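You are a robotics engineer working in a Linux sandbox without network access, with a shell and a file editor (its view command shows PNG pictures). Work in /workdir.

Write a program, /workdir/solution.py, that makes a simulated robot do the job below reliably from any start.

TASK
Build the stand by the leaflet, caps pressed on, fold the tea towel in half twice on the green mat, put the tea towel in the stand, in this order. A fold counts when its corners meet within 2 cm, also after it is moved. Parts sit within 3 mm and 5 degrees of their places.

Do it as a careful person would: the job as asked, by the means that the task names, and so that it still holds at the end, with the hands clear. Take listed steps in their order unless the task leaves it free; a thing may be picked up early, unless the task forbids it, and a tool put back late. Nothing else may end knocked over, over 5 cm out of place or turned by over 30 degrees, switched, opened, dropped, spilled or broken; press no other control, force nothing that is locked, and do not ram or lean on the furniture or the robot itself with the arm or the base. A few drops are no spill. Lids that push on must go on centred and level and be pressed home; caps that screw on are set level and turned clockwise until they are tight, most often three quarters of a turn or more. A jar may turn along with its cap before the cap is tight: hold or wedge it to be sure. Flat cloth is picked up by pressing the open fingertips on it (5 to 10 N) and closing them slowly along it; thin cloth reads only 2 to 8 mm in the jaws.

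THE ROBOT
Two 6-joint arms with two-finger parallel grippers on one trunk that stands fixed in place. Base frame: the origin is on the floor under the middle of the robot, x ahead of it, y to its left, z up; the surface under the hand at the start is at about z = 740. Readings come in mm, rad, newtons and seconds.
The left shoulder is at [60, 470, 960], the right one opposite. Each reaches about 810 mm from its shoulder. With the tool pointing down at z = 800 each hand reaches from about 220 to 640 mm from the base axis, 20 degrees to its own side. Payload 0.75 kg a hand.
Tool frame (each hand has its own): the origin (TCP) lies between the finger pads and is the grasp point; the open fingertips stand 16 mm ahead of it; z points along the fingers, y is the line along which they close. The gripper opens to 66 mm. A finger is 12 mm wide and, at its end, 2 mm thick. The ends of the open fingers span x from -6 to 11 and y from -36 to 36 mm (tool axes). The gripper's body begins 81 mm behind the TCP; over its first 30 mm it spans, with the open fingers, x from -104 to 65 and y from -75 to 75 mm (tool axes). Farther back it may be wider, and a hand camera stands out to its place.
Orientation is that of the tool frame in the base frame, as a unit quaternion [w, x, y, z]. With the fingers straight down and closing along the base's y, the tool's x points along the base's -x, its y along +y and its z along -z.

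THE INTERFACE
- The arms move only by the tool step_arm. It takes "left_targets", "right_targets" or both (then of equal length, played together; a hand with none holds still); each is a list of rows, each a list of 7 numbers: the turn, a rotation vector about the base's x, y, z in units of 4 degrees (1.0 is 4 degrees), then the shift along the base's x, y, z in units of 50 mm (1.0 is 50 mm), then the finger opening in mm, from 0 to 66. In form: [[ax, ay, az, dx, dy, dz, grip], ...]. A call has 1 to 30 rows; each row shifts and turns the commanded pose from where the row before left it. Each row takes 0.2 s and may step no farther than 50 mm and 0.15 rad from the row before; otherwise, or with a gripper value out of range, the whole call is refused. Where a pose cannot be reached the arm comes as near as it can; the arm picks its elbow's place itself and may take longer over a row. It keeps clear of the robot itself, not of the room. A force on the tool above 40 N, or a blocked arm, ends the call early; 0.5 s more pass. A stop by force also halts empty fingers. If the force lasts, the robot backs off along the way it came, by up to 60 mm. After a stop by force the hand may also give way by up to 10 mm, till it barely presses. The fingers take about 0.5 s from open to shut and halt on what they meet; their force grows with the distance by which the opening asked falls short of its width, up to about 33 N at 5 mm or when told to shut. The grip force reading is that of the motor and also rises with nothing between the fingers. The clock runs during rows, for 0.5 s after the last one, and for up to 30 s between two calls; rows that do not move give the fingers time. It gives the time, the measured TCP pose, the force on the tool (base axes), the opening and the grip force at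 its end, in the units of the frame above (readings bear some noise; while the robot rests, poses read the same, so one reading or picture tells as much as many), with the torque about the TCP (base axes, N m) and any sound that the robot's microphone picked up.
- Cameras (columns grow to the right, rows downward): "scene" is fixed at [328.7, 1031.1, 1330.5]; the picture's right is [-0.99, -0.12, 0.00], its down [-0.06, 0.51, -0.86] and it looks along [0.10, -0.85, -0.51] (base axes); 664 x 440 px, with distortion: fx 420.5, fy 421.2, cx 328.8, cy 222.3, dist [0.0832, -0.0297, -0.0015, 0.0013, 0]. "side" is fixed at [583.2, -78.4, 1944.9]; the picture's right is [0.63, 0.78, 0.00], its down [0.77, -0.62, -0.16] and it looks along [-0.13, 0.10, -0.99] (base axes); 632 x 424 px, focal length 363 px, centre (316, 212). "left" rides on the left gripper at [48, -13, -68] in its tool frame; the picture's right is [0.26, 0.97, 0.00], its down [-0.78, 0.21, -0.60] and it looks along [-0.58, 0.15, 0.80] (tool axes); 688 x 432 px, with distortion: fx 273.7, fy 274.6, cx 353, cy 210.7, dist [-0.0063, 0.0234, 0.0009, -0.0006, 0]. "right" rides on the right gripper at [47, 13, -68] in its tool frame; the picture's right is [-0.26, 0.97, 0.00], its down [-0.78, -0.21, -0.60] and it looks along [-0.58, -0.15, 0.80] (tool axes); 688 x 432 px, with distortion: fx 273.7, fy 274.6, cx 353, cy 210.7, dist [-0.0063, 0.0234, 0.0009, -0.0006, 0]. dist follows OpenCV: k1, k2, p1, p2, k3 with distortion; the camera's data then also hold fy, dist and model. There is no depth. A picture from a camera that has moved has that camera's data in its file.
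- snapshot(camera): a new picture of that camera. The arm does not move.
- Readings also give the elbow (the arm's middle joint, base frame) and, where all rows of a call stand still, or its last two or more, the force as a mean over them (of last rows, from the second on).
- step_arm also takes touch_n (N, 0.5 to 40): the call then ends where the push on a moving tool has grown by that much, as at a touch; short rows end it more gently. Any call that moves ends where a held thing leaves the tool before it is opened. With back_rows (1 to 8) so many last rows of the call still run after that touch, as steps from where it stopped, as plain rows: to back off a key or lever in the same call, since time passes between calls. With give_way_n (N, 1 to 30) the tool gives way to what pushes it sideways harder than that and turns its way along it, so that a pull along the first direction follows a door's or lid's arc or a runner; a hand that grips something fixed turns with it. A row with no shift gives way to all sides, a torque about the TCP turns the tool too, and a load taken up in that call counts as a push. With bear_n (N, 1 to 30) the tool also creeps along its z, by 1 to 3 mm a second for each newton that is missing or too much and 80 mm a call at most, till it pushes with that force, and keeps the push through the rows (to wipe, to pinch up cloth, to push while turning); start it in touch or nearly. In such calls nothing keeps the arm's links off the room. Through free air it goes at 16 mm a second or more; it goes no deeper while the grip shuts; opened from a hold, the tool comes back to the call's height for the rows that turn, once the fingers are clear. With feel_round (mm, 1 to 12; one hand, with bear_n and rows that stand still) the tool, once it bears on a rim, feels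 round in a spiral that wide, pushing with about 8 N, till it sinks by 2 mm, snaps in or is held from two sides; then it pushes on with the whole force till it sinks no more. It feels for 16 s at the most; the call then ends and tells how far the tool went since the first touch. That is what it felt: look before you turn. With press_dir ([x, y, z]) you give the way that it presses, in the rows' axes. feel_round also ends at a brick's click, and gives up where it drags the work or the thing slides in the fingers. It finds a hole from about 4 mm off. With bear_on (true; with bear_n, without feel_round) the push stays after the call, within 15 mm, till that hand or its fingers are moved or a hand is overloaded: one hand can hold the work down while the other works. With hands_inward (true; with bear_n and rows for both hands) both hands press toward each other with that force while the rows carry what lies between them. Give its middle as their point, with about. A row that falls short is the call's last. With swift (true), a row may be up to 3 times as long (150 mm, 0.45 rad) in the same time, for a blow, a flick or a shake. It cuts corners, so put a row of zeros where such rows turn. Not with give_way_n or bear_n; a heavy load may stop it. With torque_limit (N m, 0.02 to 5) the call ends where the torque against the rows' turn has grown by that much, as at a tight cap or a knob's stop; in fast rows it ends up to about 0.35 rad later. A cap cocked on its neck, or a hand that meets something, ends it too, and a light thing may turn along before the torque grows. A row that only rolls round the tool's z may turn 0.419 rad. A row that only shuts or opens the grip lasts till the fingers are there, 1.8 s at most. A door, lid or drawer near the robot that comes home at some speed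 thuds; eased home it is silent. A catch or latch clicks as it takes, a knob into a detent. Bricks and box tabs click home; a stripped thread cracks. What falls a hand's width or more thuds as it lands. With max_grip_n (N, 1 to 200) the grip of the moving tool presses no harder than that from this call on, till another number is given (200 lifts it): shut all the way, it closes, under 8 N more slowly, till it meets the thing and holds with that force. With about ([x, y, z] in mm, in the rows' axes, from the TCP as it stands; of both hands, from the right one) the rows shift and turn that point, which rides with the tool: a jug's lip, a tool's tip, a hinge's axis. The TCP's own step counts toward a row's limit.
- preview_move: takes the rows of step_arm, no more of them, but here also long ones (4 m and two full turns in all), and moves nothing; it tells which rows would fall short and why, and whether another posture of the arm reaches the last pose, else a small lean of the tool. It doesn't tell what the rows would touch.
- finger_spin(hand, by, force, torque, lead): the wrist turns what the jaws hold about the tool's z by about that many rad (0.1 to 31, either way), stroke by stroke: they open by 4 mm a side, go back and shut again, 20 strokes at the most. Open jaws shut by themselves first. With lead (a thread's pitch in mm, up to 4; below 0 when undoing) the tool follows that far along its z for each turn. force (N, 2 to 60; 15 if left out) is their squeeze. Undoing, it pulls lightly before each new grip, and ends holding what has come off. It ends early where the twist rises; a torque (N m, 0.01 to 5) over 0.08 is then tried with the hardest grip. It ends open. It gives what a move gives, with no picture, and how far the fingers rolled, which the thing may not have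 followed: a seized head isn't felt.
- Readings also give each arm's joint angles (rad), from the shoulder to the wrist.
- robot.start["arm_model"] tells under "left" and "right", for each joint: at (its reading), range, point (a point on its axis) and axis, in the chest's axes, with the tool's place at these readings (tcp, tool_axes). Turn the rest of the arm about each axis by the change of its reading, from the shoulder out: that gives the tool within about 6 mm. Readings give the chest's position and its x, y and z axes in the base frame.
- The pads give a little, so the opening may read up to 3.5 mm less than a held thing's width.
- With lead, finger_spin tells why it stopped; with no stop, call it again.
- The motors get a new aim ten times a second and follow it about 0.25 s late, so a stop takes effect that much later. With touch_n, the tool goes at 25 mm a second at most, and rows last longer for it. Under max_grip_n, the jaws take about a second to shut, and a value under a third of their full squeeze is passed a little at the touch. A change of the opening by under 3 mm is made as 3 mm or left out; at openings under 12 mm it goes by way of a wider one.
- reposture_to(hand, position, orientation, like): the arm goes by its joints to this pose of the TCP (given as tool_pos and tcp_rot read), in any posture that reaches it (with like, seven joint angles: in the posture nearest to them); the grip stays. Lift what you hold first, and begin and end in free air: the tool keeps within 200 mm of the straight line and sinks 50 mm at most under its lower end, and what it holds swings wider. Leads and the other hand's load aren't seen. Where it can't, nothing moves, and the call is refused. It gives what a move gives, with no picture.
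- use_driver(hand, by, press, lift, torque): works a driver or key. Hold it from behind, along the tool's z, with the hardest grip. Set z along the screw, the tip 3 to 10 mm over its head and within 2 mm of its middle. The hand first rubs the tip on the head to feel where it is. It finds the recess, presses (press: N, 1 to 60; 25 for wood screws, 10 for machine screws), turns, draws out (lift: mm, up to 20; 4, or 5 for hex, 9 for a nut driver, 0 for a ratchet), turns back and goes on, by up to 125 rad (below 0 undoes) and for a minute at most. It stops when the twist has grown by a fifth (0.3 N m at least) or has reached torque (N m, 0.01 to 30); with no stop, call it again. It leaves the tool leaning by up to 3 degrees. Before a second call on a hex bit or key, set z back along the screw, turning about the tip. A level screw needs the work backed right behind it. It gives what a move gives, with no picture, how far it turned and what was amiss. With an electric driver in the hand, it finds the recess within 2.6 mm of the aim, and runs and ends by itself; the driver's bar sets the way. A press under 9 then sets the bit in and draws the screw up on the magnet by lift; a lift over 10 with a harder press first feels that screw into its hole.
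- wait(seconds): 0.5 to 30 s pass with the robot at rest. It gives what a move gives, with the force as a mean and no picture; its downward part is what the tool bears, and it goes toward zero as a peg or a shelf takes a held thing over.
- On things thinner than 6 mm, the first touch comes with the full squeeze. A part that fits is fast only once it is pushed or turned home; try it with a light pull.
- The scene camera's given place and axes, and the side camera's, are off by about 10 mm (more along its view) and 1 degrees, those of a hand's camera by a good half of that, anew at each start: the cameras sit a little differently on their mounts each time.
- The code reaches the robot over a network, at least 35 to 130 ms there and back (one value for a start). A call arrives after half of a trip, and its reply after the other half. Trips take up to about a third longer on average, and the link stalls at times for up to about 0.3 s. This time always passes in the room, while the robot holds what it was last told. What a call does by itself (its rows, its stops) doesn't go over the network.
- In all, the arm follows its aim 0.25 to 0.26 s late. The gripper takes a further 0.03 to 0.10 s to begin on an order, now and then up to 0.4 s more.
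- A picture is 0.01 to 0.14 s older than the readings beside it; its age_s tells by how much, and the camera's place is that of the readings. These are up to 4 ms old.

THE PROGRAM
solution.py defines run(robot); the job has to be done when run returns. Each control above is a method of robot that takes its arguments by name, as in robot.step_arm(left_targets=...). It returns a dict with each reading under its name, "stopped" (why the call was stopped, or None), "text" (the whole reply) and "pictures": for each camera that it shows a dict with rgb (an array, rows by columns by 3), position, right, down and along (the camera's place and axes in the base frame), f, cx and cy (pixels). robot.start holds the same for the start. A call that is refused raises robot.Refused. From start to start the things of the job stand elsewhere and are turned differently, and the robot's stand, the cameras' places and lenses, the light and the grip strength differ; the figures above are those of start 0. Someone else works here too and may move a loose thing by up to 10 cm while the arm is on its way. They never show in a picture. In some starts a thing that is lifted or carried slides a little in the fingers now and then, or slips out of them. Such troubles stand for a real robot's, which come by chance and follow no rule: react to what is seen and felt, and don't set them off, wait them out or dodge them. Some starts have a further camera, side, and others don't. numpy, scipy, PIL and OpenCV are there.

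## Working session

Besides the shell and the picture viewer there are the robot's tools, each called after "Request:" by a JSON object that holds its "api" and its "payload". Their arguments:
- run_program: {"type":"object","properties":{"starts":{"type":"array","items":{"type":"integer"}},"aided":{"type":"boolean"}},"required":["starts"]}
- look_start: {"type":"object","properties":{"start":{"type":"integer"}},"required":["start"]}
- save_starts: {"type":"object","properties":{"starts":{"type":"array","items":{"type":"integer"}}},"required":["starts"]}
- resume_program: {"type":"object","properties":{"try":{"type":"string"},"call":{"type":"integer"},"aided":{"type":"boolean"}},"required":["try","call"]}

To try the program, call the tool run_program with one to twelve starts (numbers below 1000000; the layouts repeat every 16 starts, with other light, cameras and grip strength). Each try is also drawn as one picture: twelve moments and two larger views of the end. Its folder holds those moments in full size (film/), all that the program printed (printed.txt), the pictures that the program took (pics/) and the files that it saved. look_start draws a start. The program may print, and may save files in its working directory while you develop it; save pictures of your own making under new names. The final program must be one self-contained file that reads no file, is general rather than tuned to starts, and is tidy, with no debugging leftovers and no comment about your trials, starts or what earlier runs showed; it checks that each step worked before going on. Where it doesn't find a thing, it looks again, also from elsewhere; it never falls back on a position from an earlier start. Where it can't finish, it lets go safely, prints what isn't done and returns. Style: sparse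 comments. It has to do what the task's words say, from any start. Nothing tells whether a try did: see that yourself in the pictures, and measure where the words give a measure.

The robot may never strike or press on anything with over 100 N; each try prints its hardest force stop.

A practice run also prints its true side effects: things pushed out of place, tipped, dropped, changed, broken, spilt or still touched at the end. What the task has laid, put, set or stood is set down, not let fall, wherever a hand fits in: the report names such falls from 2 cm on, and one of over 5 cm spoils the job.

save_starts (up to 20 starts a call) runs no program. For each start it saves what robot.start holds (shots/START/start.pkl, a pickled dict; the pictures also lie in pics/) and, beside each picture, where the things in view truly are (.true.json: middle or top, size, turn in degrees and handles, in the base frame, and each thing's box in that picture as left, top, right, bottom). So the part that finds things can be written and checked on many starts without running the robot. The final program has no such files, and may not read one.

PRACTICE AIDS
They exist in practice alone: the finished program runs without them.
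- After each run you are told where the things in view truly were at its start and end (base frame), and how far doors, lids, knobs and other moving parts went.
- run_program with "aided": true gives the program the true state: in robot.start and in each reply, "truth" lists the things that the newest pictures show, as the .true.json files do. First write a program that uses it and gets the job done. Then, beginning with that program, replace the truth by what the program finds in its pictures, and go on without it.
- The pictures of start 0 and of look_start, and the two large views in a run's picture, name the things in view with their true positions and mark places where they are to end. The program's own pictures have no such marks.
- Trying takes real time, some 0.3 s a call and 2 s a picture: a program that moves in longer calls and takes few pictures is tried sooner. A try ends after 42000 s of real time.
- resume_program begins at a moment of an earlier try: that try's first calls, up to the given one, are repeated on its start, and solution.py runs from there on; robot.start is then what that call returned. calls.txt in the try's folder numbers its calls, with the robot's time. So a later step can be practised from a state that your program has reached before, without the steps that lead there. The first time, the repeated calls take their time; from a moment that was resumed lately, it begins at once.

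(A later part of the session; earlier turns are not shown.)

View /workdir/view/a.png

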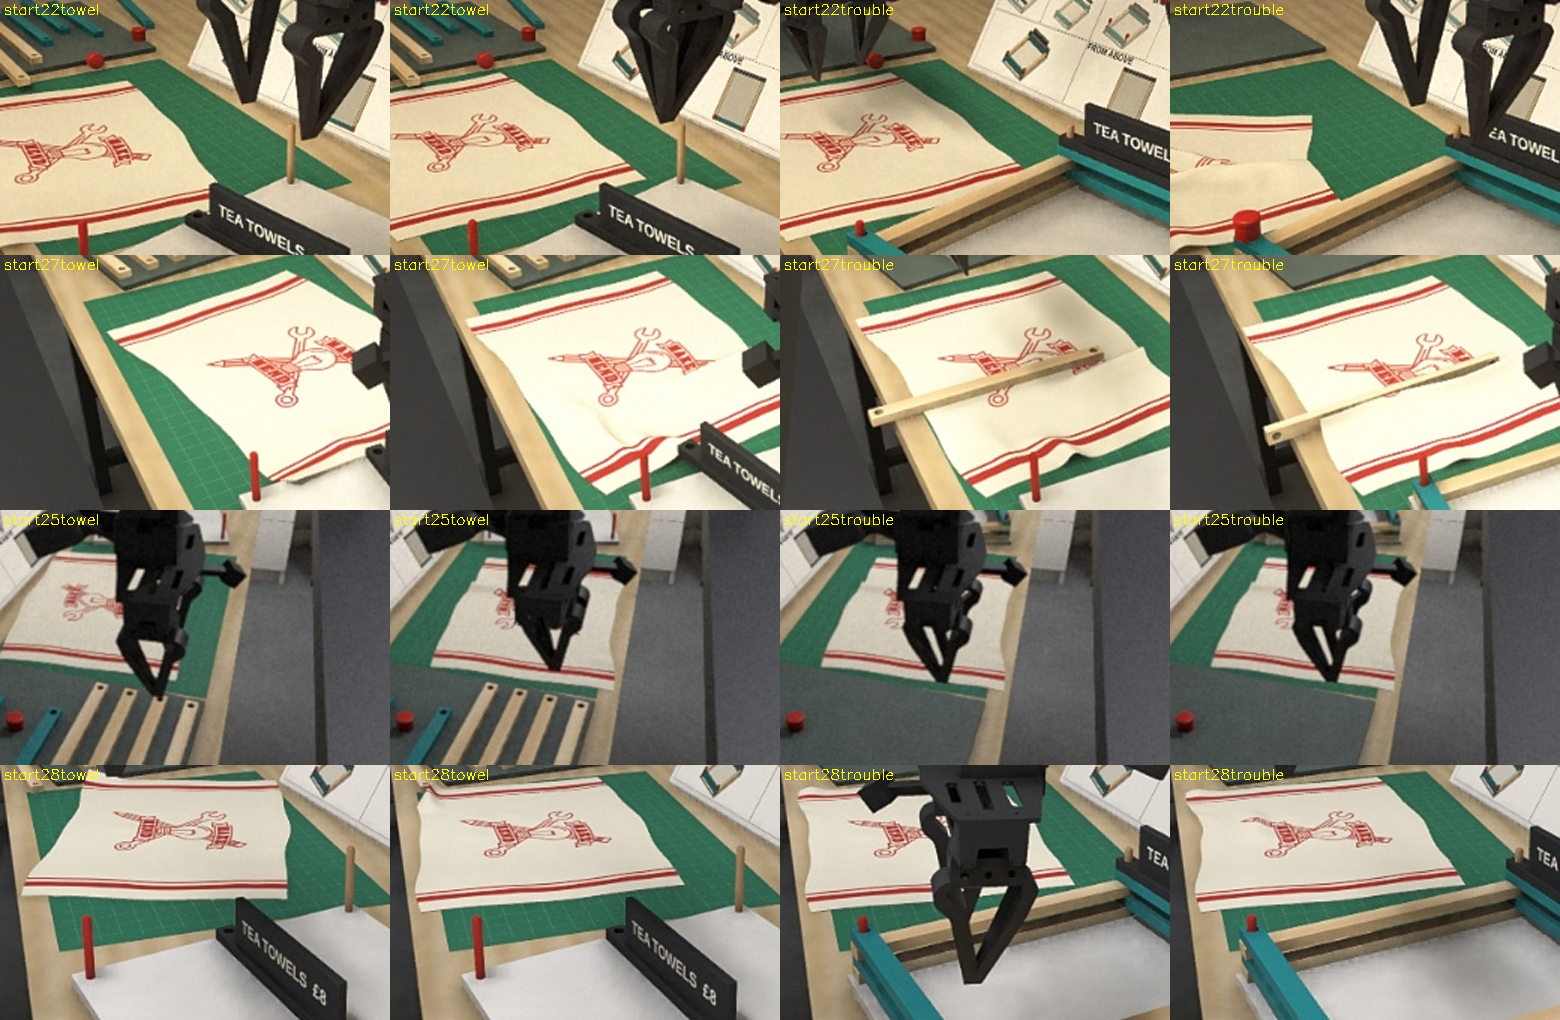

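```bash
cd /workdir
cat dev/e33.py; cd dev; ./lg.sh "PEEK|MID|pinch|lifted" 073 071; cat e35.py
```

```text
SOURCES = {12: '044_start12', 5: '044_start5', 9: '045_start9', 2: '045_start2', 7: '045_start7'}
Q = dict(force=10, first=12, light=2, w=66, across=0)
VARIANTS = {}
def source():
    import os
    return SOURCES[int(os.path.basename(os.getcwd()).split('start')[1].split('_')[0])]
def run(robot):
    try:
        Q.update(VARIANTS.get(run_number(), {})); say(Q)
        job = resumed_cloth(Folder, robot, source())
        edge = [e for e in log_of(source()) if e[0] == 'edge'][-1][1]
        peek(job, 'start')
        arm = job.right
        strip = edge @ frame([-HALF_WIDTH, 0, 0])
        ends = []
        for a in job.arms:
            ends.append(job.measure_end(a, strip @ frame([0, a.side * TOWEL[1], 0], rz(a.side * np.pi / 2)))[0]); job.rest(a)
        spot = (ends[0][:3, 3] + ends[1][:3, 3]) / 2
        heading = bearing(ends[0][:3, 3] - ends[1][:3, 3]) - np.pi / 2
        strip = frame(spot, rz(heading))
        spot = apply(strip, [Q['across'], 0, 0])
        pitch = least_pitch(arm, spot, heading)
        say('middle', spot, float(deg(heading)), float(deg(pitch)), float(norm(ends[0][:3, 3] - ends[1][:3, 3])))
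        pose = lambda h, y=0: [tip_pose(spot + h * UP + y * strip[:3, 1], heading, pitch)]
        job.travel(arm, *pose(60), *pose(25), opening=Q['w'])
        job.move(arm, *pose(9), speed=60); job.settle(arm, within=1.5)
        job.move(arm, *pose(0), speed=30)
        job.follow({arm: pose(0) * 3}, speed=0, push={arm: -Q['force'] * UP})
        def tell(tag):
            say(tag, arm.opening, tips(arm) - apply(arm.goal, TIP * UP), deg(turn_of(arm.pose @ inverse(arm.goal))), arm.force); peek(job, tag); job.shoot(arm, tag)
        tell('pressed')
        job.send({arm: [arm.aim] * 4}, grips={arm: Q['w'] - Q['first']})
        job.follow({arm: pose(0) * 2}, speed=0, push={arm: -Q['light'] * UP}); tell('half')
        job.send({arm: [arm.aim] * 12}, grips={arm: 0}); job.jaws(arm, 0, 2); tell('shut')
        job.move(arm, *pose(60), speed=60); tell('up60')
        job.move(arm, *pose(140), speed=80); tell('up140'); job.move(arm, *pose(200), speed=60); tell('up200')
        job.move(arm, *pose(170, -20), *pose(145, -60), *pose(100, -115), speed=80); tell('lay')
        job.move(arm, *pose(50, -160), *pose(12, -180), speed=80); tell('laid')
        job.jaws(arm, 50, 3)
        job.move(arm, *pose(100, -180), speed=80); tell('free')
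        job.look(job.right, spot + [0, -80, 0], 0.5, 300, 13, 25, 'folded'); job.rest(job.right)
    except Exception:
        say(traceback.format_exc())
== 073_start9
PEEK 4 start [[483,217,741],[465,-183,741],[467,-184,743],[479,209,743]] gaps [-4,-8,2] [2,-1,2]
PEEK 7 end [[483,217,741],[465,-183,741],[467,-184,743],[479,209,743]] gaps [-4,-8,2] [2,-1,2]
PEEK 11 end [[483,217,741],[465,-183,741],[467,-184,743],[479,209,743]] gaps [-4,-8,2] [2,-1,2]
PEEK 19 pressed [[483,217,741],[465,-183,741],[467,-184,743],[479,209,743]] gaps [-4,-8,2] [2,-1,2]
PEEK 23 half [[482,208,741],[465,-180,741],[468,-181,743],[478,200,743]] gaps [-4,-8,2] [3,-1,2]
PEEK 27 shut [[485,186,741],[465,-164,741],[469,-163,742],[481,175,743]] gaps [-4,-11,2] [4,1,1]
PEEK 30 up60 [[489,163,741],[469,-152,741],[473,-150,742],[484,153,743]] gaps [-5,-10,2] [4,2,1]
PEEK 33 up140 [[505,74,741],[467,-74,741],[471,-71,742],[498,66,743]] gaps [-7,-8,2] [4,3,1]
PEEK 36 up200 [[489,4,764],[415,12,741],[449,19,749],[485,12,777]] gaps [-4,8,13] [34,7,8] second [74,-8,23] [36,-7,28] worst 79
PEEK 39 lay [[493,6,741],[411,5,741],[447,16,741],[482,4,743]] gaps [-11,-2,2] [36,11,0] second [82,1,0] [35,-12,2] worst 82
PEEK 42 laid [[490,0,741],[385,-1,749],[443,-1,741],[478,-7,743]] gaps [-12,-7,2] [58,0,-8]
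PEEK 46 free [[490,0,741],[383,-1,745],[443,0,741],[479,-6,743]] gaps [-11,-6,2] [60,1,-4]
== 071_start9
PEEK 4 start [[483,217,741],[465,-183,741],[467,-184,743],[479,209,743]] gaps [-4,-8,2] [2,-1,2]
PEEK 7 end [[483,217,741],[465,-183,741],[467,-184,743],[479,209,743]] gaps [-4,-8,2] [2,-1,2]
PEEK 11 end [[483,217,741],[465,-183,741],[467,-184,743],[479,209,743]] gaps [-4,-8,2] [2,-1,2]
PEEK 20 pressed [[483,217,741],[465,-183,741],[467,-184,743],[479,209,743]] gaps [-4,-8,2] [2,-1,2]
   STOP stopped in row 1 (right hand): the force on the tool passed its limit at 41 N (the readings are from after the stop); the commanded pose is now the measured one []
PEEK 24 half [[483,213,741],[465,-183,741],[467,-184,743],[478,206,743]] gaps [-5,-7,2] [2,-1,2]
PEEK 29 shut [[492,176,741],[462,-168,741],[468,-163,742],[488,170,743]] gaps [-4,-6,2] [6,5,1]
PEEK 33 up60 [[498,153,741],[460,-138,741],[465,-133,742],[493,148,743]] gaps [-5,-5,2] [5,5,1]
   STOP None ['right hand out of reach, approached as far as the arm can: row 5 (row 5: the arm would meet the other arm; short by 14.0 mm and 0.0 rad)']
    raise Trouble(f'a move was stopped: {stopped}')
<run_path>.Trouble: a move was stopped: out of reach
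Q = dict(force=14, w=64, along=0, n=3, open=50, side=-1)
VARIANTS = {}
def run(robot):
    try:
        Q.update(VARIANTS.get(run_number(), {})); say(Q); P.update(layer=0.7, late=0.4)
        job = resumed_cloth(Folder, robot, '045_start9')
        peek(job, 'start')
        arm = job.left
        spot = np.array([414, 80, CLOTH])
        for trial in range(Q['n']):
            shot = job.look(arm, spot, arm.natural_heading(spot), 330, 14, 10, 'folded')
            towel, share = job.cloth([shot]).whole(FOLDED[::-1])
            say('towel', towel[:3, 3], float(deg(bearing(towel[:, 0]))), float(share))
            spot, heading, inward = apply(towel, [Q['along'], Q['side'] * 70, 0]), bearing(towel[:, 0]), -Q['side'] * towel[:3, 1]
            pitch = least_pitch(arm, spot, heading)
            def tell(tag):
                say(tag, arm.opening, tips(arm) - apply(arm.goal, TIP * UP), deg(turn_of(arm.pose @ inverse(arm.goal))), arm.force); peek(job, tag); job.shoot(arm, tag)
            job.scoop({arm: (spot, heading, pitch, Q['force'])}, inward, Q['w'], 4)
            pose = lambda h, y=0: [tip_pose(spot + h * UP + (Q['w'] - 7 + y) * inward, heading, pitch)]
            job.move(arm, *pose(55, 25), *pose(95, 60), *pose(160, 70), speed=80); tell('up')
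            job.move(arm, *pose(100, 75), *pose(75, 60), *pose(40, 22), *pose(10, 0), speed=60); tell('down')
            job.move_together({arm: pose(8, -Q['open'] / 2)}, speed=20, grips={arm: Q['open']})
            job.move(arm, *pose(70, -Q['open'] / 2), speed=60); tell('free')
            spot = towel[:3, 3]
        job.look(arm, spot, arm.natural_heading(spot), 330, 14, 10, 'folded')
    except Exception:
        say(traceback.format_exc())
```

```bash
cd /workdir/dev && cat > t51.py <<'EOF'
from lib import *
S=start(0); L,R=Arm('left',S),Arm('right',S)
def hands(near,far,F,h,roll,pn=35,pf=0):
    way=-near.side
    G=F@frame([0,0,h],rx(-way*rad(roll)))
    return [near.margin(G@tip_pose(np.array([-50,0,0.]),0,rad(pn))), far.margin(G@tip_pose(np.array([56,0,0.]),0,rad(pf)))]
for y in (30,45,60,-45,-60,-90):
    near,far=(R,L) if y>0 else (L,R)
    psi=100 if y>0 else -80
    print('y',y)
    yy=np.sign(y)*45
    for tag,x,yc,t,h,roll in (('pinch',385,y,0,0,0),('lift1',380,y,0,100,0),('lift',360,y,0,190,0),('lift',360,y,0,190,5),('turn',380,yy,psi/3,190,10),('turn',420,yy,psi*2/3,190,20),('hang',520,yy,psi,185,25),('hang',550,yy,psi,185,30),('mid',440,yy,psi,95,25),('end',340,yy,psi,10,15)):
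        print('  ',tag,np.array(hands(near,far,frame([x,yc,741],rz(rad(t))),h,roll)),end='')
    print()
EOF
python3 t51.py
```

```text
y 30
   pinch [0.24 0.07]   lift1 [0.43 0.21]   lift [0.55 0.11]   lift [0.49 0.31]   turn [0.69 0.63]   turn [0.41 0.75]   hang [0.47 0.24]   hang [0.41 0.23]   mid [ 0.24 -0.06]   end [ 0.15 -0.17]
y 45
   pinch [0.19 0.13]   lift1 [0.37 0.28]   lift [0.49 0.27]   lift [0.42 0.43]   turn [0.69 0.63]   turn [0.41 0.75]   hang [0.47 0.24]   hang [0.41 0.23]   mid [ 0.24 -0.06]   end [ 0.15 -0.17]
y 60
   pinch [0.14 0.18]   lift1 [0.32 0.33]   lift [0.42 0.4 ]   lift [0.31 0.52]   turn [0.69 0.63]   turn [0.41 0.75]   hang [0.47 0.24]   hang [0.41 0.23]   mid [ 0.24 -0.06]   end [ 0.15 -0.17]
y -45
   pinch [0.19 0.13]   lift1 [0.37 0.28]   lift [0.49 0.27]   lift [0.42 0.43]   turn [0.64 0.6 ]   turn [0.58 0.73]   hang [0.41 0.55]   hang [0.38 0.51]   mid [0.06 0.37]   end [-0.14  0.26]
y -60
   pinch [0.14 0.18]   lift1 [0.32 0.34]   lift [0.42 0.4 ]   lift [0.31 0.52]   turn [0.64 0.6 ]   turn [0.58 0.73]   hang [0.41 0.55]   hang [0.38 0.51]   mid [0.06 0.37]   end [-0.14  0.26]
y -90
   pinch [0.   0.26]   lift1 [0.17 0.43]   lift [0.12 0.56]   lift [-0.25  0.61]   turn [0.64 0.6 ]   turn [0.58 0.73]   hang [0.41 0.55]   hang [0.38 0.51]   mid [0.06 0.37]   end [-0.14  0.26]
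```

```bash
cd /workdir/dev && cat >> t51.py <<'EOF'
print()
for near,far,sg in ((R,L,1),(L,R,-1)):
  for psi in (70,85,100,115):
    t=psi if sg>0 else psi-180
    for x,yc,roll in ((340,30*sg,0),(340,30*sg,12),(370,30*sg,12),(370,0,12)):
        way=-near.side
        G=frame([x,yc,751],rz(rad(t)))@frame(axes=rx(-way*rad(roll)))
        a,b=G@tip_pose(np.array([-50,0,0.]),0,rad(35)),G@tip_pose(np.array([56,0,0.]),0,0)
        print(near.name,psi,x,yc,roll,np.array([near.margin(a),far.margin(b)]),near.ik(a)[[1,3,4,5]],far.ik(b)[[1,4,5]])
EOF
python3 t51.py | tail -32
```

```text
right 70 340 30 0 [-0.    0.43] [ 0.62  1.1   0.15 -1.29] [ 0.74  0.95 -2.14]
right 70 340 30 12 [-0.06  0.52] [ 0.62 -1.54  0.09  1.31] [ 0.65  0.68 -2.33]
right 70 370 30 12 [-0.09  0.47] [ 0.65 -0.98  0.06  0.7 ] [ 0.7   0.71 -2.26]
right 70 370 0 12 [-0.11  0.41] [ 0.6  -2.32  0.04  2.01] [ 0.76  0.78 -2.28]
right 85 340 30 0 [0.22 0.46] [ 0.66  1.08  0.37 -1.55] [ 0.71  0.92 -2.42]
right 85 340 30 12 [-0.02  0.23] [ 0.63  1.42  0.13 -1.95] [ 0.64  0.72 -2.67]
right 85 370 30 12 [0.03 0.3 ] [ 0.67  1.17  0.18 -1.74] [ 0.69  0.75 -2.6 ]
right 85 370 0 12 [0.04 0.28] [ 0.62  1.47  0.19 -2.09] [ 0.75  0.82 -2.62]
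right 100 340 30 0 [0.44 0.2 ] [ 0.73  0.94  0.6  -1.67] [ 0.69  0.9  -2.7 ]
right 100 340 30 12 [ 0.21 -0.09] [ 0.67  1.19  0.36 -2.  ] [ 0.65  0.79 -2.99]
right 100 370 30 12 [ 0.26 -0.01] [ 0.71  1.07  0.41 -1.91] [ 0.69  0.82 -2.91]
right 100 370 0 12 [ 0.27 -0.02] [ 0.67  1.18  0.42 -2.07] [ 0.76  0.89 -2.92]
right 115 340 30 0 [ 0.35 -0.1 ] [ 0.82  0.81  0.84 -1.76] [ 0.68  0.88 -3.  ]
right 115 340 30 12 [ 0.43 -0.11] [ 0.74  1.    0.6  -2.06] [0.67 0.87 3.01]
right 115 370 30 12 [ 0.38 -0.18] [ 0.79  0.92  0.66 -2.01] [0.71 0.9  3.08]
right 115 370 0 12 [ 0.42 -0.17] [ 0.75  0.98  0.65 -2.12] [0.78 0.97 3.07]
left 70 340 -30 0 [0.38 0.  ] [ 0.79 -0.85  0.76  1.73] [0.68 0.89 2.9 ]
left 70 340 -30 12 [ 0.37 -0.2 ] [ 0.72 -1.05  0.52  2.04] [ 0.67  0.84 -3.1 ]
left 70 370 -30 12 [ 0.41 -0.21] [ 0.76 -0.97  0.58  1.98] [0.7  0.87 3.11]
left 70 370 0 12 [ 0.42 -0.22] [ 0.72 -1.04  0.57  2.1 ] [0.77 0.94 3.12]
left 85 340 -30 0 [0.37 0.29] [ 0.7  -0.99  0.52  1.63] [0.69 0.9  2.61]
left 85 340 -30 12 [0.13 0.01] [ 0.65 -1.26  0.28  1.98] [0.65 0.76 2.89]
left 85 370 -30 12 [0.18 0.09] [ 0.69 -1.12  0.33  1.87] [0.69 0.79 2.81]
left 85 370 0 12 [0.19 0.08] [ 0.65 -1.26  0.34  2.07] [0.76 0.87 2.82]
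left 100 340 -30 0 [0.14 0.45] [ 0.65 -1.12  0.29  1.49] [0.72 0.93 2.32]
left 100 340 -30 12 [-0.09  0.34] [ 0.62 -1.53  0.06  1.96] [0.64 0.7  2.56]
left 100 370 -30 12 [-0.05  0.41] [ 0.66 -1.1   0.1   1.58] [0.69 0.74 2.49]
left 100 370 0 12 [-0.03  0.39] [ 0.61 -1.64  0.12  2.15] [0.75 0.81 2.51]
left 115 340 -30 0 [-0.07  0.42] [ 0.62 -0.87  0.08  0.95] [0.75 0.96 2.04]
left 115 340 -30 12 [0.02 0.51] [ 0.63  1.44  0.17 -1.31] [0.66 0.67 2.21]
left 115 370 -30 12 [-0.01  0.47] [ 0.65  1.21  0.14 -1.02] [0.7  0.71 2.14]
left 115 370 0 12 [-0.04  0.4 ] [ 0.6   1.75  0.11 -1.54] [0.77 0.78 2.17]
```

```bash
cd /workdir && cp src/h_towel.py dev/h_towel_079.py && python3 - <<'EOF'
exec(open('dev/ed.py').read())
fn='src/h_towel.py'
between(fn,'    def fold_across(self):','    def stow(self):','''    def fold_across(self):
        """Pinches up a ridge across the middle of the strip, lifts it until both halves hang, and lays them down."""
        ends = []
        for arm in self.arms:
            ends.append(self.measure_end(arm, self.strip @ frame([0, arm.side * TOWEL[1], 0], rz(arm.side * np.pi / 2))))
            self.rest(arm)
        (first, second), half = (end[:3, 3] for end, _ in ends), np.mean([half for _, half in ends])
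        ridge = frame((first + second) / 2, rz(bearing(first - second) - np.pi / 2))
        far, near = self.arms[::1 if ridge[1, 3] > 0 else -1]
        spots = {near: tip_pose(np.array([P['near'] - half, 0, 0]), 0, rad(P['npitch'])), far: tip_pose(np.array([half - P['far'], 0, 0]), 0)}

        def both(*stops):
            """Each stop: the level pose of the ridge, its height and how far the hands lean the way that it is laid."""
            return {arm: [at @ frame(height * UP, rx(-far.side * rad(lean))) @ spot for at, height, lean in stops] for arm, spot in spots.items()}

        def tell(tag):  #dev
            say(tag, *[np.r_[arm.opening, tips(arm) - apply(arm.goal, TIP * UP), deg(turn_of(arm.pose @ inverse(arm.goal))), arm.force[2]] for arm in spots]); c = peek(self, tag)  #dev
            say('    in ridge', apply(inverse(ridge), c).round().tolist())  #dev
        say('RIDGE', ridge[:3, 3], float(deg(bearing(ridge[:, 0]))), float(norm(first - second)), half)  #dev
        for arm in (far, near):
            self.travel(arm, *both((ridge, 50, 0), (ridge, 25, 0))[arm], opening=P['mw'], height=TABLE + 70)
        self.move_together(both((ridge, 9, 0)), speed=60)
        self.settle(*spots, within=1.2)
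        self.move_together(both((ridge, 0, 0)), speed=30)
        self.move_together(both(*[(ridge, 0, 0)] * 3), speed=0, push=dict.fromkeys(spots, -P['mforce'] * UP)); tell('pressed')  #dev
        self.send({arm: [arm.aim] * 4 for arm in spots}, grips=dict.fromkeys(spots, P['mw'] - P['mfirst']))
        self.move_together(both(*[(ridge, 0, 0)] * 2), speed=0, push=dict.fromkeys(spots, -P['mlight'] * UP)); tell('half')  #dev
        self.send({arm: [arm.aim] * 12 for arm in spots}, grips=dict.fromkeys(spots, 0))
        self.send({arm: [arm.aim] * 2 for arm in spots}); tell('shut')  #dev
        self.move_together(both((ridge, 60, 0)), speed=60); tell('up60')  #dev
        if min(arm.opening for arm in spots) < 1:
            raise Trouble('a hand missed the towel')
        end = frame([self.mat[0, 3] - 100, 30 * far.side, CLOTH], rz(far.side * rad(95)))
        start, hang = shifted(ridge, [-20, 0, 0]), end @ frame([0, -far.side * 190, 0])
        self.move_together(both((start, 140, 0)), speed=80); tell('up140')  #dev
        self.move_together(both((start, 195, 0)), speed=80); tell('up195')  #dev
        self.move_together(both(*[(blend(start, hang, share), 195, 28 * share) for share in (0.25, 0.5, 0.75, 1)]), speed=100); tell('hang')  #dev
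        for x, height, lean in ((150, 150, 28), (95, 95, 25), (45, 48, 18), (15, 22, 10), (0, 14, 8)):
            self.move_together(both((end @ frame([0, -far.side * x, 0]), height, lean)), speed=80); tell(f'lay{x}')  #dev
        self.send({arm: [arm.aim] * 4 for arm in spots}, grips=dict.fromkeys(spots, 24)); tell('open')  #dev
        self.move_together(both((end @ frame([0, far.side * 30, 0]), 20, 8), (end @ frame([0, far.side * 40, 0]), 80, 8)), speed=50); tell('free')  #dev
        for arm in (near, far):
            self.rest(arm)
        peek(self, 'fold2')  #dev
        self.packet = end @ frame([0, -far.side * 72, 0])

''')
sub(fn,("taut2=8)  #dev","taut2=8, near=18, far=12, npitch=35, mw=66, mforce=10, mfirst=14, mlight=3)  #dev"),
("return max(self.mat[1, 3] + np.clip(-self.mat[1, 3], -30, 30), apply(self.stand, STAND_BOX[0])[:, 1].max() + 230)",
 "clear = apply(self.stand, STAND_BOX[0])[:, 1].max() + 225\n        lane = max(min(self.mat[1, 3] + 45, -45), clear)\n        return lane if lane < -30 and self.mat[1, 3] < 0 else max(45, clear)"),
("edge = frame([self.mat[0, 3] - 12, self.lane() - 10, CLOTH])","edge = frame([462, self.lane() - 10, CLOTH])"))
EOF
cat > dev/e39.py <<'EOF'
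AT = {28: (79, 691), 22: (79, 517), 25: (79, 713)}
VARIANTS = {}
def run(robot):
    try:
        P.update(VARIANTS.get(run_number(), {}))
        job = restored(Job, robot, *AT[start_number()])
        for arm in job.arms: job.aim_at(arm, arm.aim)
        job.fold_lengthwise(); checkpoint(job, 'fold1')
        job.fold_across(); checkpoint(job, 'fold2')
    except Exception:
        say(traceback.format_exc())
EOF
python3 dev/build.py dev/devtools.py dev/e39.py; cd dev; python3 - <<'EOF'
from lib import *
for s in range(16):
    T={t['name']:t for t in truth_things(s)}
    st=T['stand']; m=[t for n,t in T.items() if 'mat' in n][0]
    F=frame(st['centre'],rz(rad(st['yaw'])))
    c=apply(F,[[a*113,b*143,0] for a in(-1,1) for b in (-1,1)])
    print(s,m.get('centre',m.get('top'))[:2],st['centre'][:2],round(st['yaw']),'maxy',round(c[:,1].max()),'minx',round(c[:,0].min()), 'towel', T['tea towel'].get('own_corners'))
EOF
```

```text
Traceback (most recent call last):
  File "<stdin>", line 5, in <module>
KeyError: 'centre'
```

```bash
cd /workdir/dev; python3 - <<'EOF'
from lib import *
for s in range(16):
    T=truth_things(s)
    st=[t for t in T if t['name']=='stand' and 'centre' in t][0]; m=[t for t in T if 'mat' in t['name']][0]
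    F=frame(st['centre'],rz(rad(st['yaw'])))
    c=apply(F,[[a*113,b*143,0] for a in(-1,1) for b in (-1,1)])
    tw=[t for t in T if t['name']=='tea towel'][0]
    print(s,np.round(m.get('centre',m.get('top'))[:2]),np.round(st['centre'][:2]),round(st['yaw']),'maxy',round(c[:,1].max()),'minx',round(c[:,0].min()), 'towel', np.round(tw.get('own_corners')).astype(int)[:,:2].tolist())
print(tw)
EOF
```

```text
0 [485.  30.] [ 499. -344.] -98 maxy -212 minx 342 towel [[327, 261], [262, -134], [532, -190], [599, 205]]
1 [435. -70.] [ 416. -447.] -88 maxy -329 minx 269 towel [[224, 101], [339, -283], [607, -213], [492, 171]]
2 [485. -70.] [ 503. -452.] -92 maxy -334 minx 356 towel [[287, 60], [418, -320], [683, -240], [553, 140]]
3 [435.  30.] [ 405. -316.] -94 maxy -193 minx 254 towel [[295, 304], [210, -77], [453, -162], [559, 224]]
4 [435.  30.] [ 430. -313.] -94 maxy -190 minx 279 towel [[259, 263], [296, -135], [572, -121], [535, 279]]
5 [ 485. -120.] [ 500. -488.] -97 maxy -358 minx 344 towel [[371, 160], [257, -220], [515, -311], [633, 72]]
6 [435.  30.] [ 431. -323.] -76 maxy -179 minx 265 towel [[247, 251], [213, -147], [467, -194], [520, 204]]
7 [ 435. -120.] [ 449. -460.] -70 maxy -305 minx 276 towel [[320, 117], [229, -273], [496, -346], [588, 44]]
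8 [435. -20.] [ 429. -386.] -69 maxy -229 minx 255 towel [[208, 103], [332, -279], [599, -202], [474, 179]]
9 [485. -20.] [ 501. -383.] -77 maxy -241 minx 336 towel [[364, 190], [401, -208], [677, -194], [640, 206]]
10 [435. -20.] [ 441. -409.] -89 maxy -294 minx 296 towel [[251, 170], [294, -228], [570, -210], [528, 189]]
11 [435.  30.] [ 446. -311.] -92 maxy -193 minx 299 towel [[274, 176], [357, -210], [629, -169], [547, 223]]
12 [485. -70.] [ 481. -457.] -79 maxy -319 minx 319 towel [[408, 201], [288, -178], [550, -270], [668, 111]]
13 [435.  30.] [ 410. -343.] -89 maxy -228 minx 265 towel [[233, 162], [308, -231], [582, -190], [507, 205]]
14 [435. -20.] [ 426. -362.] -79 maxy -224 minx 264 towel [[313, 266], [246, -128], [517, -184], [583, 211]]
15 [485.  30.] [ 499. -368.] -113 maxy -208 minx 323 towel [[366, 214], [316, -185], [590, -229], [640, 169]]
{'name': 'tea towel', 'centre': [481.0, -11.0, 741.0], 'corners': [[316.0, -185.0, 741.0], [590.0, -229.0, 741.0], [640.0, 169.0, 741.0], [366.0, 214.0, 741.0]], 'top_z': 742.0, 'own_corners': [[366.0, 214.0, 741.0], [316.0, -185.0, 741.0], [590.0, -229.0, 741.0], [640.0, 169.0, 741.0]], 'lies_open': 1.0, 'box': [112, 52, 410, 278]}
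```

```bash
cd /workdir && python3 - <<'EOF'
exec(open('dev/ed.py').read())
fn='src/h_towel.py'
between(fn,"        clear = apply(self.stand, STAND_BOX[0])","    def square_towel",'''        lowest = max(apply(self.stand, STAND_BOX[0])[:, 1].max() + 225, self.mat[1, 3] - 40)
        return max(np.clip([45, -45], lowest, self.mat[1, 3] + 40), key=abs)

''')
sub(fn,("edge = frame([462, self.lane() - 10, CLOTH])","edge = frame([430 + 0.7 * min(abs(self.lane()), 45), self.lane() - 10, CLOTH])"))
EOF
python3 dev/build.py dev/devtools.py dev/e39.py
```

```text
(no output)
```

Request:
{"api": "resume_program", "payload": {"try": "079_start28", "call": 691, "aided": true}}

```text
start 28: the program ran to its end; ended at 1319 s after 73 calls; force stops 0; side effects: none; picture: runs/080_start28/film.png
truly, at the start (base frame, mm): stand middle [481.0, -457.0, 779.0], turned -79.0 degrees; long slat middle [315.0, 302.0, 745.0], turned 96.0 degrees; long slat middle [391.0, 348.0, 754.0], turned -82.0 degrees; long slat middle [434.0, 354.0, 754.0], turned -82.0 degrees; long slat middle [476.0, 360.0, 754.0], turned -82.0 degrees; short slat middle [513.0, 406.0, 754.0], turned -82.0 degrees; short slat middle [555.0, 412.0, 754.0], turned -82.0 degrees; short slat middle [597.0, 418.0, 754.0], turned -82.0 degrees; short slat middle [680.0, 393.0, 751.0], turned -69.0 degrees; price board middle [481.0, -457.0, 778.0], turned -79.0 degrees; dowel cap middle [575.0, 238.0, 758.0], turned -51.0 degrees; dowel cap middle [651.0, 239.0, 758.0], turned 46.0 degrees; tea towel middle [481.0, -37.0, 741.0], its own corners [[408.0, 201.0, 757.0], [288.0, -178.0, 741.0], [550.0, -270.0, 741.0], [668.0, 111.0, 741.0]], 100% lying open; green mat top [485.0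, -70.0, 740.0], turned -90.0 degrees; stand top [481.0, -457.0, 752.0], turned -79.0 degrees; slat board middle [497.0, 363.0, 744.0], turned -82.0 degrees
truly, at the end (base frame, mm): stand middle [478.0, -458.0, 779.0], turned -79.0 degrees; long slat middle [497.0, -557.0, 757.0], turned -169.0 degrees; long slat middle [460.0, -359.0, 757.0], turned 10.0 degrees; long slat middle [496.0, -556.0, 779.0], turned 10.0 degrees; long slat middle [460.0, -360.0, 779.0], turned 10.0 degrees; short slat middle [606.0, -434.0, 768.0], turned 100.0 degrees; short slat middle [350.0, -481.0, 768.0], turned 100.0 degrees; short slat middle [606.0, -434.0, 790.0], turned 100.0 degrees; short slat middle [350.0, -481.0, 790.0], turned 101.0 degrees; price board middle [606.0, -434.0, 822.0], turned -80.0 degrees; dowel cap middle [575.0, 238.0, 758.0], turned -51.0 degrees; dowel cap middle [651.0, 239.0, 758.0], turned 46.0 degrees; tea towel middle [398.0, -29.0, 743.0], its own corners [[460.0, 177.0, 741.0], [456.0, -224.0, 741.0], [456.0, -229.0, 743.0], [467.0, 168.0, 742.0]], 53% lying open; green mat top [485.0, -70.0, 740.0], turned -90.0 degrees; stand top [478.0, -458.0, 752.0], turned -79.0 degrees; stand leaflet middle [792.0, -97.0, 873.0], turned -82.0 degrees
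```

```bash
cd /workdir; grep -v "shot\|settle" runs/080_start28/log.txt | cut -c1-220 | tail -32
```

```text
span 299.26 2.5 2.5
PEEK 735 hang [[516,167,781],[521,-224,764],[571,-200,1001],[563,120,995]] gaps [47,-47,214] [50,24,237]
PEEK 740 edge [[452,168,746],[458,-230,741],[434,-194,784],[425,128,777]] gaps [-27,-40,31] [-24,36,43]
FAR edge [ 459.39  164.99  454.   -235.5 ] [0.83 0.93] lower [ 7.39 -3.01 -4.   -5.5 ] top [ 34.39  36.99  20.   -41.5 ]
PEEK 744 edge [[457,173,745],[457,-226,741],[458,-188,763],[454,136,760]] gaps [-3,-37,15] [1,38,22]
FAR edge [ 462.96  159.27  451.55 -231.71] [0.96 0.93] lower [  5.96 -13.73  -5.45  -5.71] top [  8.96  23.27  -6.45 -43.71]
released [457.25 -36.22] -1.67 [ -4.17 -13.7    4.27] [-1.37 12.75  2.49]
PEEK 749 laid1 [[460,177,741],[456,-224,741],[456,-229,743],[467,168,742]] gaps [7,-9,1] [0,-5,2]
CHECKPOINT fold1 753 t 1298.5
END left [323.92 162.   741.  ] [463.04 172.33 741.  ] 139.5 -265.75 0.65
PEEK 756 end [[460,177,741],[456,-224,741],[456,-229,743],[467,168,742]] gaps [7,-9,1] [0,-5,2]
END right [ 450.96 -235.59  741.  ] [ 321.06 -235.54  741.  ] 129.9 -90.02 0.88
PEEK 760 end [[460,177,741],[456,-224,741],[456,-229,743],[467,168,742]] gaps [7,-9,1] [0,-5,2]
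RIDGE [389.75 -34.2  741.  ] -1.06 402.8 67.35
   STOP out of reach ['left hand out of reach, approached as far as the arm can: row 16 (row 16: the arm would meet the other arm; short by 9.0 mm and 0.017 rad)']
Traceback (most recent call last):
  File "solution.py", line 1969, in run
    job.fold_across(); checkpoint(job, 'fold2')
    ~~~~~~~~~~~~~~~^^
  File "solution.py", line 1849, in fold_across
    self.travel(arm, *both((ridge, 50, 0), (ridge, 25, 0))[arm], opening=P['mw'], height=TABLE + 70)
    ~~~~~~~~~~~^^^^^^^^^^^^^^^^^^^^^^^^^^^^^^^^^^^^^^^^^^^^^^^^^^^^^^^^^^^^^^^^^^^^^^^^^^^^^^^^^^^^^
  File "solution.py", line 1135, in travel
    self.move(arm, *over, *poses)
    ~~~~~~~~~^^^^^^^^^^^^^^^^^^^^
  File "solution.py", line 358, in move
    self.move_together({arm: path[1:]}, speed)
    ~~~~~~~~~~~~~~~~~~^^^^^^^^^^^^^^^^^^^^^^^^
  File "solution.py", line 363, in move_together
    raise Trouble(f'a move was stopped: {stopped}')
<run_path>.Trouble: a move was stopped: out of reach
```

```bash
cd /workdir && cat > dev/e40.py <<'EOF'
def run(robot):
    try:
        job = Job(robot)
        for arm in job.arms: job.resync(arm, tool_pose(arm.shoulder + [260, 0, 40], 0))
        def row(arm, b, a=None):
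            a = arm.fk(arm.aim) if a is None else a
            return [*(deg(turn_of(b @ inverse(a))) / 4).tolist(), *((b - a)[:3, 3] / 50).tolist(), 66.0]
        def probe(arm, poses):
            rows = [row(arm, poses[0])] + [row(arm, b, a) for a, b in zip(poses, poses[1:])]
            return robot.preview_move(**{arm.name + '_targets': rows})['text']
        for pitch in (20, 30, 35, 40):
            for flip in (0, 1):
                say('PLATFORM', pitch, flip, probe(job.left, [tip_pose(np.array([400, 100, 900.]), -1.5 * flip, 0)] + [tip_pose(np.array([x, 0, 741.]), np.pi * flip, rad(pitch) * (1 - 2 * flip)) for x in range(400, 240, -10)])[:260])
        for fp in (0, -10):
            job.travel(job.right, tip_pose(np.array([430, -80, 800.]), 0, rad(fp)))
            for pitch, flip in ((30, 0), (35, 0), (40, 0), (10, 1), (20, 1), (30, 1)):
                say('PAIR', fp, pitch, flip, probe(job.left, [tip_pose(np.array([300, 250, 900.]), -1.5 * flip, 0)] + [tip_pose(np.array([430 - d, -80, 800.]), np.pi * flip, rad(pitch) * (1 - 2 * flip)) for d in range(150, 70, -5)])[:260])
    except Exception:
        say(traceback.format_exc())
EOF
python3 dev/build.py dev/devtools.py dev/e40.py
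```

```text
(no output)
```

Request:
{"api": "run_program", "payload": {"starts": [12]}}

```text
start 12: the program ran to its end; ended at 11 s after 24 calls; force stops 0; side effects: none; picture: runs/081_start12/film.png
truly, at the start (base frame, mm): stand middle [481.0, -457.0, 779.0], turned -79.0 degrees; long slat middle [315.0, 302.0, 745.0], turned 96.0 degrees; long slat middle [391.0, 348.0, 754.0], turned -82.0 degrees; long slat middle [434.0, 354.0, 754.0], turned -82.0 degrees; long slat middle [476.0, 360.0, 754.0], turned -82.0 degrees; short slat middle [513.0, 406.0, 754.0], turned -82.0 degrees; short slat middle [555.0, 412.0, 754.0], turned -82.0 degrees; short slat middle [597.0, 418.0, 754.0], turned -82.0 degrees; short slat middle [680.0, 393.0, 751.0], turned -69.0 degrees; price board middle [481.0, -457.0, 778.0], turned -79.0 degrees; dowel cap middle [575.0, 238.0, 758.0], turned -51.0 degrees; dowel cap middle [651.0, 239.0, 758.0], turned 46.0 degrees; tea towel middle [481.0, -37.0, 741.0], its own corners [[408.0, 201.0, 757.0], [288.0, -178.0, 741.0], [550.0, -270.0, 741.0], [668.0, 111.0, 741.0]], 100% lying open; green mat top [485.0, -70.0, 740.0], turned -90.0 degrees; stand top [481.0, -457.0, 752.0], turned -79.0 degrees; slat board middle [497.0, 363.0, 744.0], turned -82.0 degrees
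truly, at the end (base frame, mm): stand middle [481.0, -457.0, 779.0], turned -79.0 degrees; long slat middle [315.0, 302.0, 745.0], turned 96.0 degrees; long slat middle [391.0, 348.0, 754.0], turned -82.0 degrees; long slat middle [434.0, 354.0, 754.0], turned -82.0 degrees; long slat middle [476.0, 360.0, 754.0], turned -82.0 degrees; short slat middle [513.0, 406.0, 754.0], turned -82.0 degrees; short slat middle [555.0, 412.0, 754.0], turned -82.0 degrees; short slat middle [597.0, 418.0, 754.0], turned -82.0 degrees; short slat middle [680.0, 393.0, 751.0], turned -69.0 degrees; price board middle [481.0, -457.0, 778.0], turned -79.0 degrees; dowel cap middle [575.0, 238.0, 758.0], turned -51.0 degrees; dowel cap middle [651.0, 239.0, 758.0], turned 46.0 degrees; tea towel middle [481.0, -37.0, 741.0], its own corners [[408.0, 201.0, 757.0], [288.0, -178.0, 741.0], [550.0, -270.0, 741.0], [668.0, 111.0, 741.0]], 100% lying open; green mat top [485.0, -70.0, 740.0], turned -90.0 degrees; stand top [481.0, -457.0, 752.0], turned -79.0 degrees; slat board middle [497.0, 363.0, 744.0], turned -82.0 degrees
```

```bash
cd /workdir && cat runs/081_start12/log.txt | cut -c1-250
```

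```text
PLATFORM 20 0 left hand would fall short: row 16, 17 (row 16: the arm would meet the robot's body; short by 5.0 mm and 0.0 rad; no clear posture reaches the last pose from here; it does with the tool turned by [0.0, 0.262, 0.0] rad about the base axe
PLATFORM 20 1 left hand would fall short: row 10, 11, 12, 13, 14, 15, 16, 17 (row 10: the arm would meet the robot's body; short by 4.0 mm and 0.0 rad; no clear posture reaches the last pose from here; it does with the tool turned by [0.0, 0.262, 0.0
PLATFORM 30 0 left hand would fall short: row 15, 16, 17 (row 15: the arm would meet the robot's body; short by 7.0 mm and 0.0 rad; no clear posture reaches the last pose from here; it does with the tool turned by [0.0, 0.524, 0.0] rad about the base
PLATFORM 30 1 left hand would fall short: row 9, 10, 11, 12, 13, 14, 15, 16, 17 (row 9: the arm would meet the robot's body; short by 7.0 mm and 0.0 rad; no clear posture reaches the last pose from here; it does with the tool turned by [0.0, 0.524, 0
PLATFORM 35 0 left hand would fall short: row 15, 16, 17 (row 15: the arm would meet the robot's body; short by 11.0 mm and 0.0 rad; no clear posture reaches the last pose from here)
PLATFORM 35 1 left hand would fall short: row 9, 10, 11, 12, 13, 14, 15, 16, 17 (row 9: the arm would meet the robot's body; short by 11.0 mm and 0.0 rad; no clear posture reaches the last pose from here; it does with the tool turned by [0.0, 0.524, 
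PLATFORM 40 0 left hand would fall short: row 14, 15, 16, 17 (row 14: the arm would meet the robot's body; short by 5.0 mm and 0.0 rad; no clear posture reaches the last pose from here)
PLATFORM 40 1 left hand would fall short: row 8, 9, 10, 11, 12, 13, 14, 15, 16, 17 (row 8: the arm would meet the robot's body; short by 5.0 mm and 0.0 rad; no clear posture reaches the last pose from here)
PAIR 0 30 0 every row is in reach
PAIR 0 35 0 every row is in reach
PAIR 0 40 0 every row is in reach
PAIR 0 10 1 left hand would fall short: row 15, 16, 17 (row 15: joint 2 at its end (1 is at the shoulder); short by 6.0 mm and 0.0 rad; no clear posture reaches the last pose from here; it does with the tool turned by [-0.367, -0.367, -0.07] rad abou
PAIR 0 20 1 every row is in reach
PAIR 0 30 1 every row is in reach
PAIR -10 30 0 every row is in reach
PAIR -10 35 0 every row is in reach
PAIR -10 40 0 every row is in reach
PAIR -10 10 1 left hand would fall short: row 15, 16, 17 (row 15: joint 2 at its end (1 is at the shoulder); short by 6.0 mm and 0.0 rad; no clear posture reaches the last pose from here; it does with the tool turned by [-0.367, -0.367, -0.07] rad ab
PAIR -10 20 1 every row is in reach
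PAIR -10 30 1 every row is in reach
```

```bash
cd /workdir && cat > dev/e40.py <<'EOF'
def run(robot):
    try:
        job = Job(robot)
        for arm in job.arms: job.resync(arm, tool_pose(arm.shoulder + [260, 0, 40], 0))
        for fp in (0, -8, 8):
            job.travel(job.right, tip_pose(np.array([450, -80, 800.]), 0, rad(fp)))
            for pitch, flip in ((30, 0), (35, 0), (40, 0), (20, 1), (30, 1)):
                at = lambda d, y=-80: tip_pose(np.array([450 - d, y, 800.]), -np.pi * flip, rad(pitch) * (1 - 2 * flip))
                try:
                    job.move(job.left, at(125, 150))
                    job.move(job.left, at(125))
                    for d in range(120, 85, -5):
                        job.move(job.left, at(d))
                except Trouble as t: pass
                say('PAIR', fp, pitch, flip, (job.right.pose - job.left.pose)[:3, 3], apply(job.right.pose, [0, 0, 16]) - apply(job.left.pose, [8 * (1 - 2 * flip), 0, 16]), job.left.force)
                job.move(job.left, shifted(job.left.goal, [-10, 60, 0]), at(125, 150))
    except Exception:
        say(traceback.format_exc())
EOF
python3 dev/build.py dev/devtools.py dev/e40.py
```

```text
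(no output)
```

Request:
{"api": "run_program", "payload": {"starts": [12], "aided": true}}

```text
start 12: the program ran to its end; ended at 218 s after 156 calls; force stops 0; side effects: none; picture: runs/082_start12/film.png
truly, at the start (base frame, mm): stand middle [481.0, -457.0, 779.0], turned -79.0 degrees; long slat middle [315.0, 302.0, 745.0], turned 96.0 degrees; long slat middle [391.0, 348.0, 754.0], turned -82.0 degrees; long slat middle [434.0, 354.0, 754.0], turned -82.0 degrees; long slat middle [476.0, 360.0, 754.0], turned -82.0 degrees; short slat middle [513.0, 406.0, 754.0], turned -82.0 degrees; short slat middle [555.0, 412.0, 754.0], turned -82.0 degrees; short slat middle [597.0, 418.0, 754.0], turned -82.0 degrees; short slat middle [680.0, 393.0, 751.0], turned -69.0 degrees; price board middle [481.0, -457.0, 778.0], turned -79.0 degrees; dowel cap middle [575.0, 238.0, 758.0], turned -51.0 degrees; dowel cap middle [651.0, 239.0, 758.0], turned 46.0 degrees; tea towel middle [481.0, -37.0, 741.0], its own corners [[408.0, 201.0, 757.0], [288.0, -178.0, 741.0], [550.0, -270.0, 741.0], [668.0, 111.0, 741.0]], 100% lying open; green mat top [485.0, -70.0, 740.0], turned -90.0 degrees; stand top [481.0, -457.0, 752.0], turned -79.0 degrees; slat board middle [497.0, 363.0, 744.0], turned -82.0 degrees
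truly, at the end (base frame, mm): stand middle [481.0, -457.0, 779.0], turned -79.0 degrees; long slat middle [315.0, 302.0, 745.0], turned 96.0 degrees; long slat middle [391.0, 348.0, 754.0], turned -82.0 degrees; long slat middle [434.0, 354.0, 754.0], turned -82.0 degrees; long slat middle [476.0, 360.0, 754.0], turned -82.0 degrees; short slat middle [513.0, 406.0, 754.0], turned -82.0 degrees; short slat middle [555.0, 412.0, 754.0], turned -82.0 degrees; short slat middle [597.0, 418.0, 754.0], turned -82.0 degrees; short slat middle [680.0, 393.0, 751.0], turned -69.0 degrees; price board middle [481.0, -457.0, 778.0], turned -79.0 degrees; dowel cap middle [575.0, 238.0, 758.0], turned -51.0 degrees; dowel cap middle [651.0, 239.0, 758.0], turned 46.0 degrees; tea towel middle [481.0, -37.0, 741.0], its own corners [[408.0, 201.0, 757.0], [288.0, -178.0, 741.0], [550.0, -270.0, 741.0], [668.0, 111.0, 741.0]], 100% lying open; green mat top [485.0, -70.0, 740.0], turned -90.0 degrees; stand top [481.0, -457.0, 752.0], turned -79.0 degrees; slat board middle [497.0, 363.0, 744.0], turned -82.0 degrees
```

```bash
cd /workdir && cat runs/082_start12/log.txt | sed 's/left hand out of reach, approached as far as the arm can//' | cut -c1-200
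```

```text
PAIR 0 30 0 [90.2 -1.7 -0.1] [89.14 -1.91  1.76] [-3.   8.5 -0.2]
PAIR 0 35 0 [91.6 -1.9 -1.2] [88.97 -2.    0.51] [-2.3  8.5  0.6]
PAIR 0 40 0 [92.5 -2.3 -1.2] [88.4  -2.41  0.23] [-2.2  7.8  0.7]
PAIR 0 20 1 [86.8 -2.  -0.9] [88.81 -2.17  0.86] [-5.1  8.6  1.1]
PAIR 0 30 1 [89.9 -3.4 -2. ] [88.87 -3.46 -0.14] [-2.8  6.9  1.3]
PAIR -8 30 0 [88.6 -4.1  0. ] [85.4  -4.16  2.02] [-4.1  8.6  2. ]
PAIR -8 35 0 [90.1 -5.1  0.5] [85.38 -5.29  2.37] [-3.3  7.9  0.9]
PAIR -8 40 0 [90.8 -4.8  0.2] [84.63 -4.93  1.81] [-1.9  8.1  0.5]
PAIR -8 20 1 [85.2 -4.8 -0.9] [85.11 -4.9   1.02] [-4.8  9.3  0.5]
PAIR -8 30 1 [89.  -4.5 -1.2] [85.84 -4.62  0.82] [-3.   8.1  0.4]
   STOP out of reach [': row 1 (row 1: the arm would meet the other arm; short by 5.0 mm and 0.0 rad)']
PAIR 8 30 0 [101.1  -4.3  -1.7] [102.44  -4.4    0.33] [ 2.6 -4.7 -0.1]
PAIR 8 35 0 [96.5 -2.3  1.3] [96.28 -2.36  3.18] [-2.9  8.2  1.4]
PAIR 8 40 0 [97.2 -1.6  0.6] [95.53 -1.71  2.21] [-3.   9.   2.9]
PAIR 8 20 1 [91.9 -3.2  0.2] [96.34 -3.26  2.12] [-4.2  8.5  0.3]
PAIR 8 30 1 [94.3 -3.2 -0.2] [95.6  -3.22  1.82] [-3.6  8.7  0.2]
```

```bash
cd /workdir
python3 - <<'EOF'
exec(open('dev/ed.py').read())
fn='src/h_towel.py'
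sub(fn,("""        spots = {near: tip_pose(np.array([P['near'] - half, 0, 0]), 0, rad(P['npitch'])), far: tip_pose(np.array([half - P['far'], 0, 0]), 0)}
""","""        pitch = least_pitch(far, apply(ridge, [half - P['far'], 0, 0]), 0, 0.1)
        spots = {near: tip_pose(np.array([P['near'] - half, 0, 0]), 0, pitch + rad(26)), far: tip_pose(np.array([half - P['far'], 0, 0]), 0, pitch)}
"""),
("""        for arm in (far, near):
            self.travel(arm, *both((ridge, 50, 0), (ridge, 25, 0))[arm], opening=P['mw'], height=TABLE + 70)
""","""        for arm, aside in ((far, 0), (near, 170 * near.side)):
            self.travel(arm, *both((ridge @ frame([0, aside, 0]), 45, 0), (ridge, 25, 0))[arm], opening=P['mw'])
"""),
("""        for arm in (near, far):
            self.rest(arm)
        peek(self, 'fold2')""","""        self.move(near, shifted(near.goal, -70 * near.goal[:3, 2]))
        for arm in (near, far):
            self.rest(arm)
        peek(self, 'fold2')"""))
EOF
python3 dev/build.py dev/devtools.py dev/e39.py
```

```text
(no output)
```

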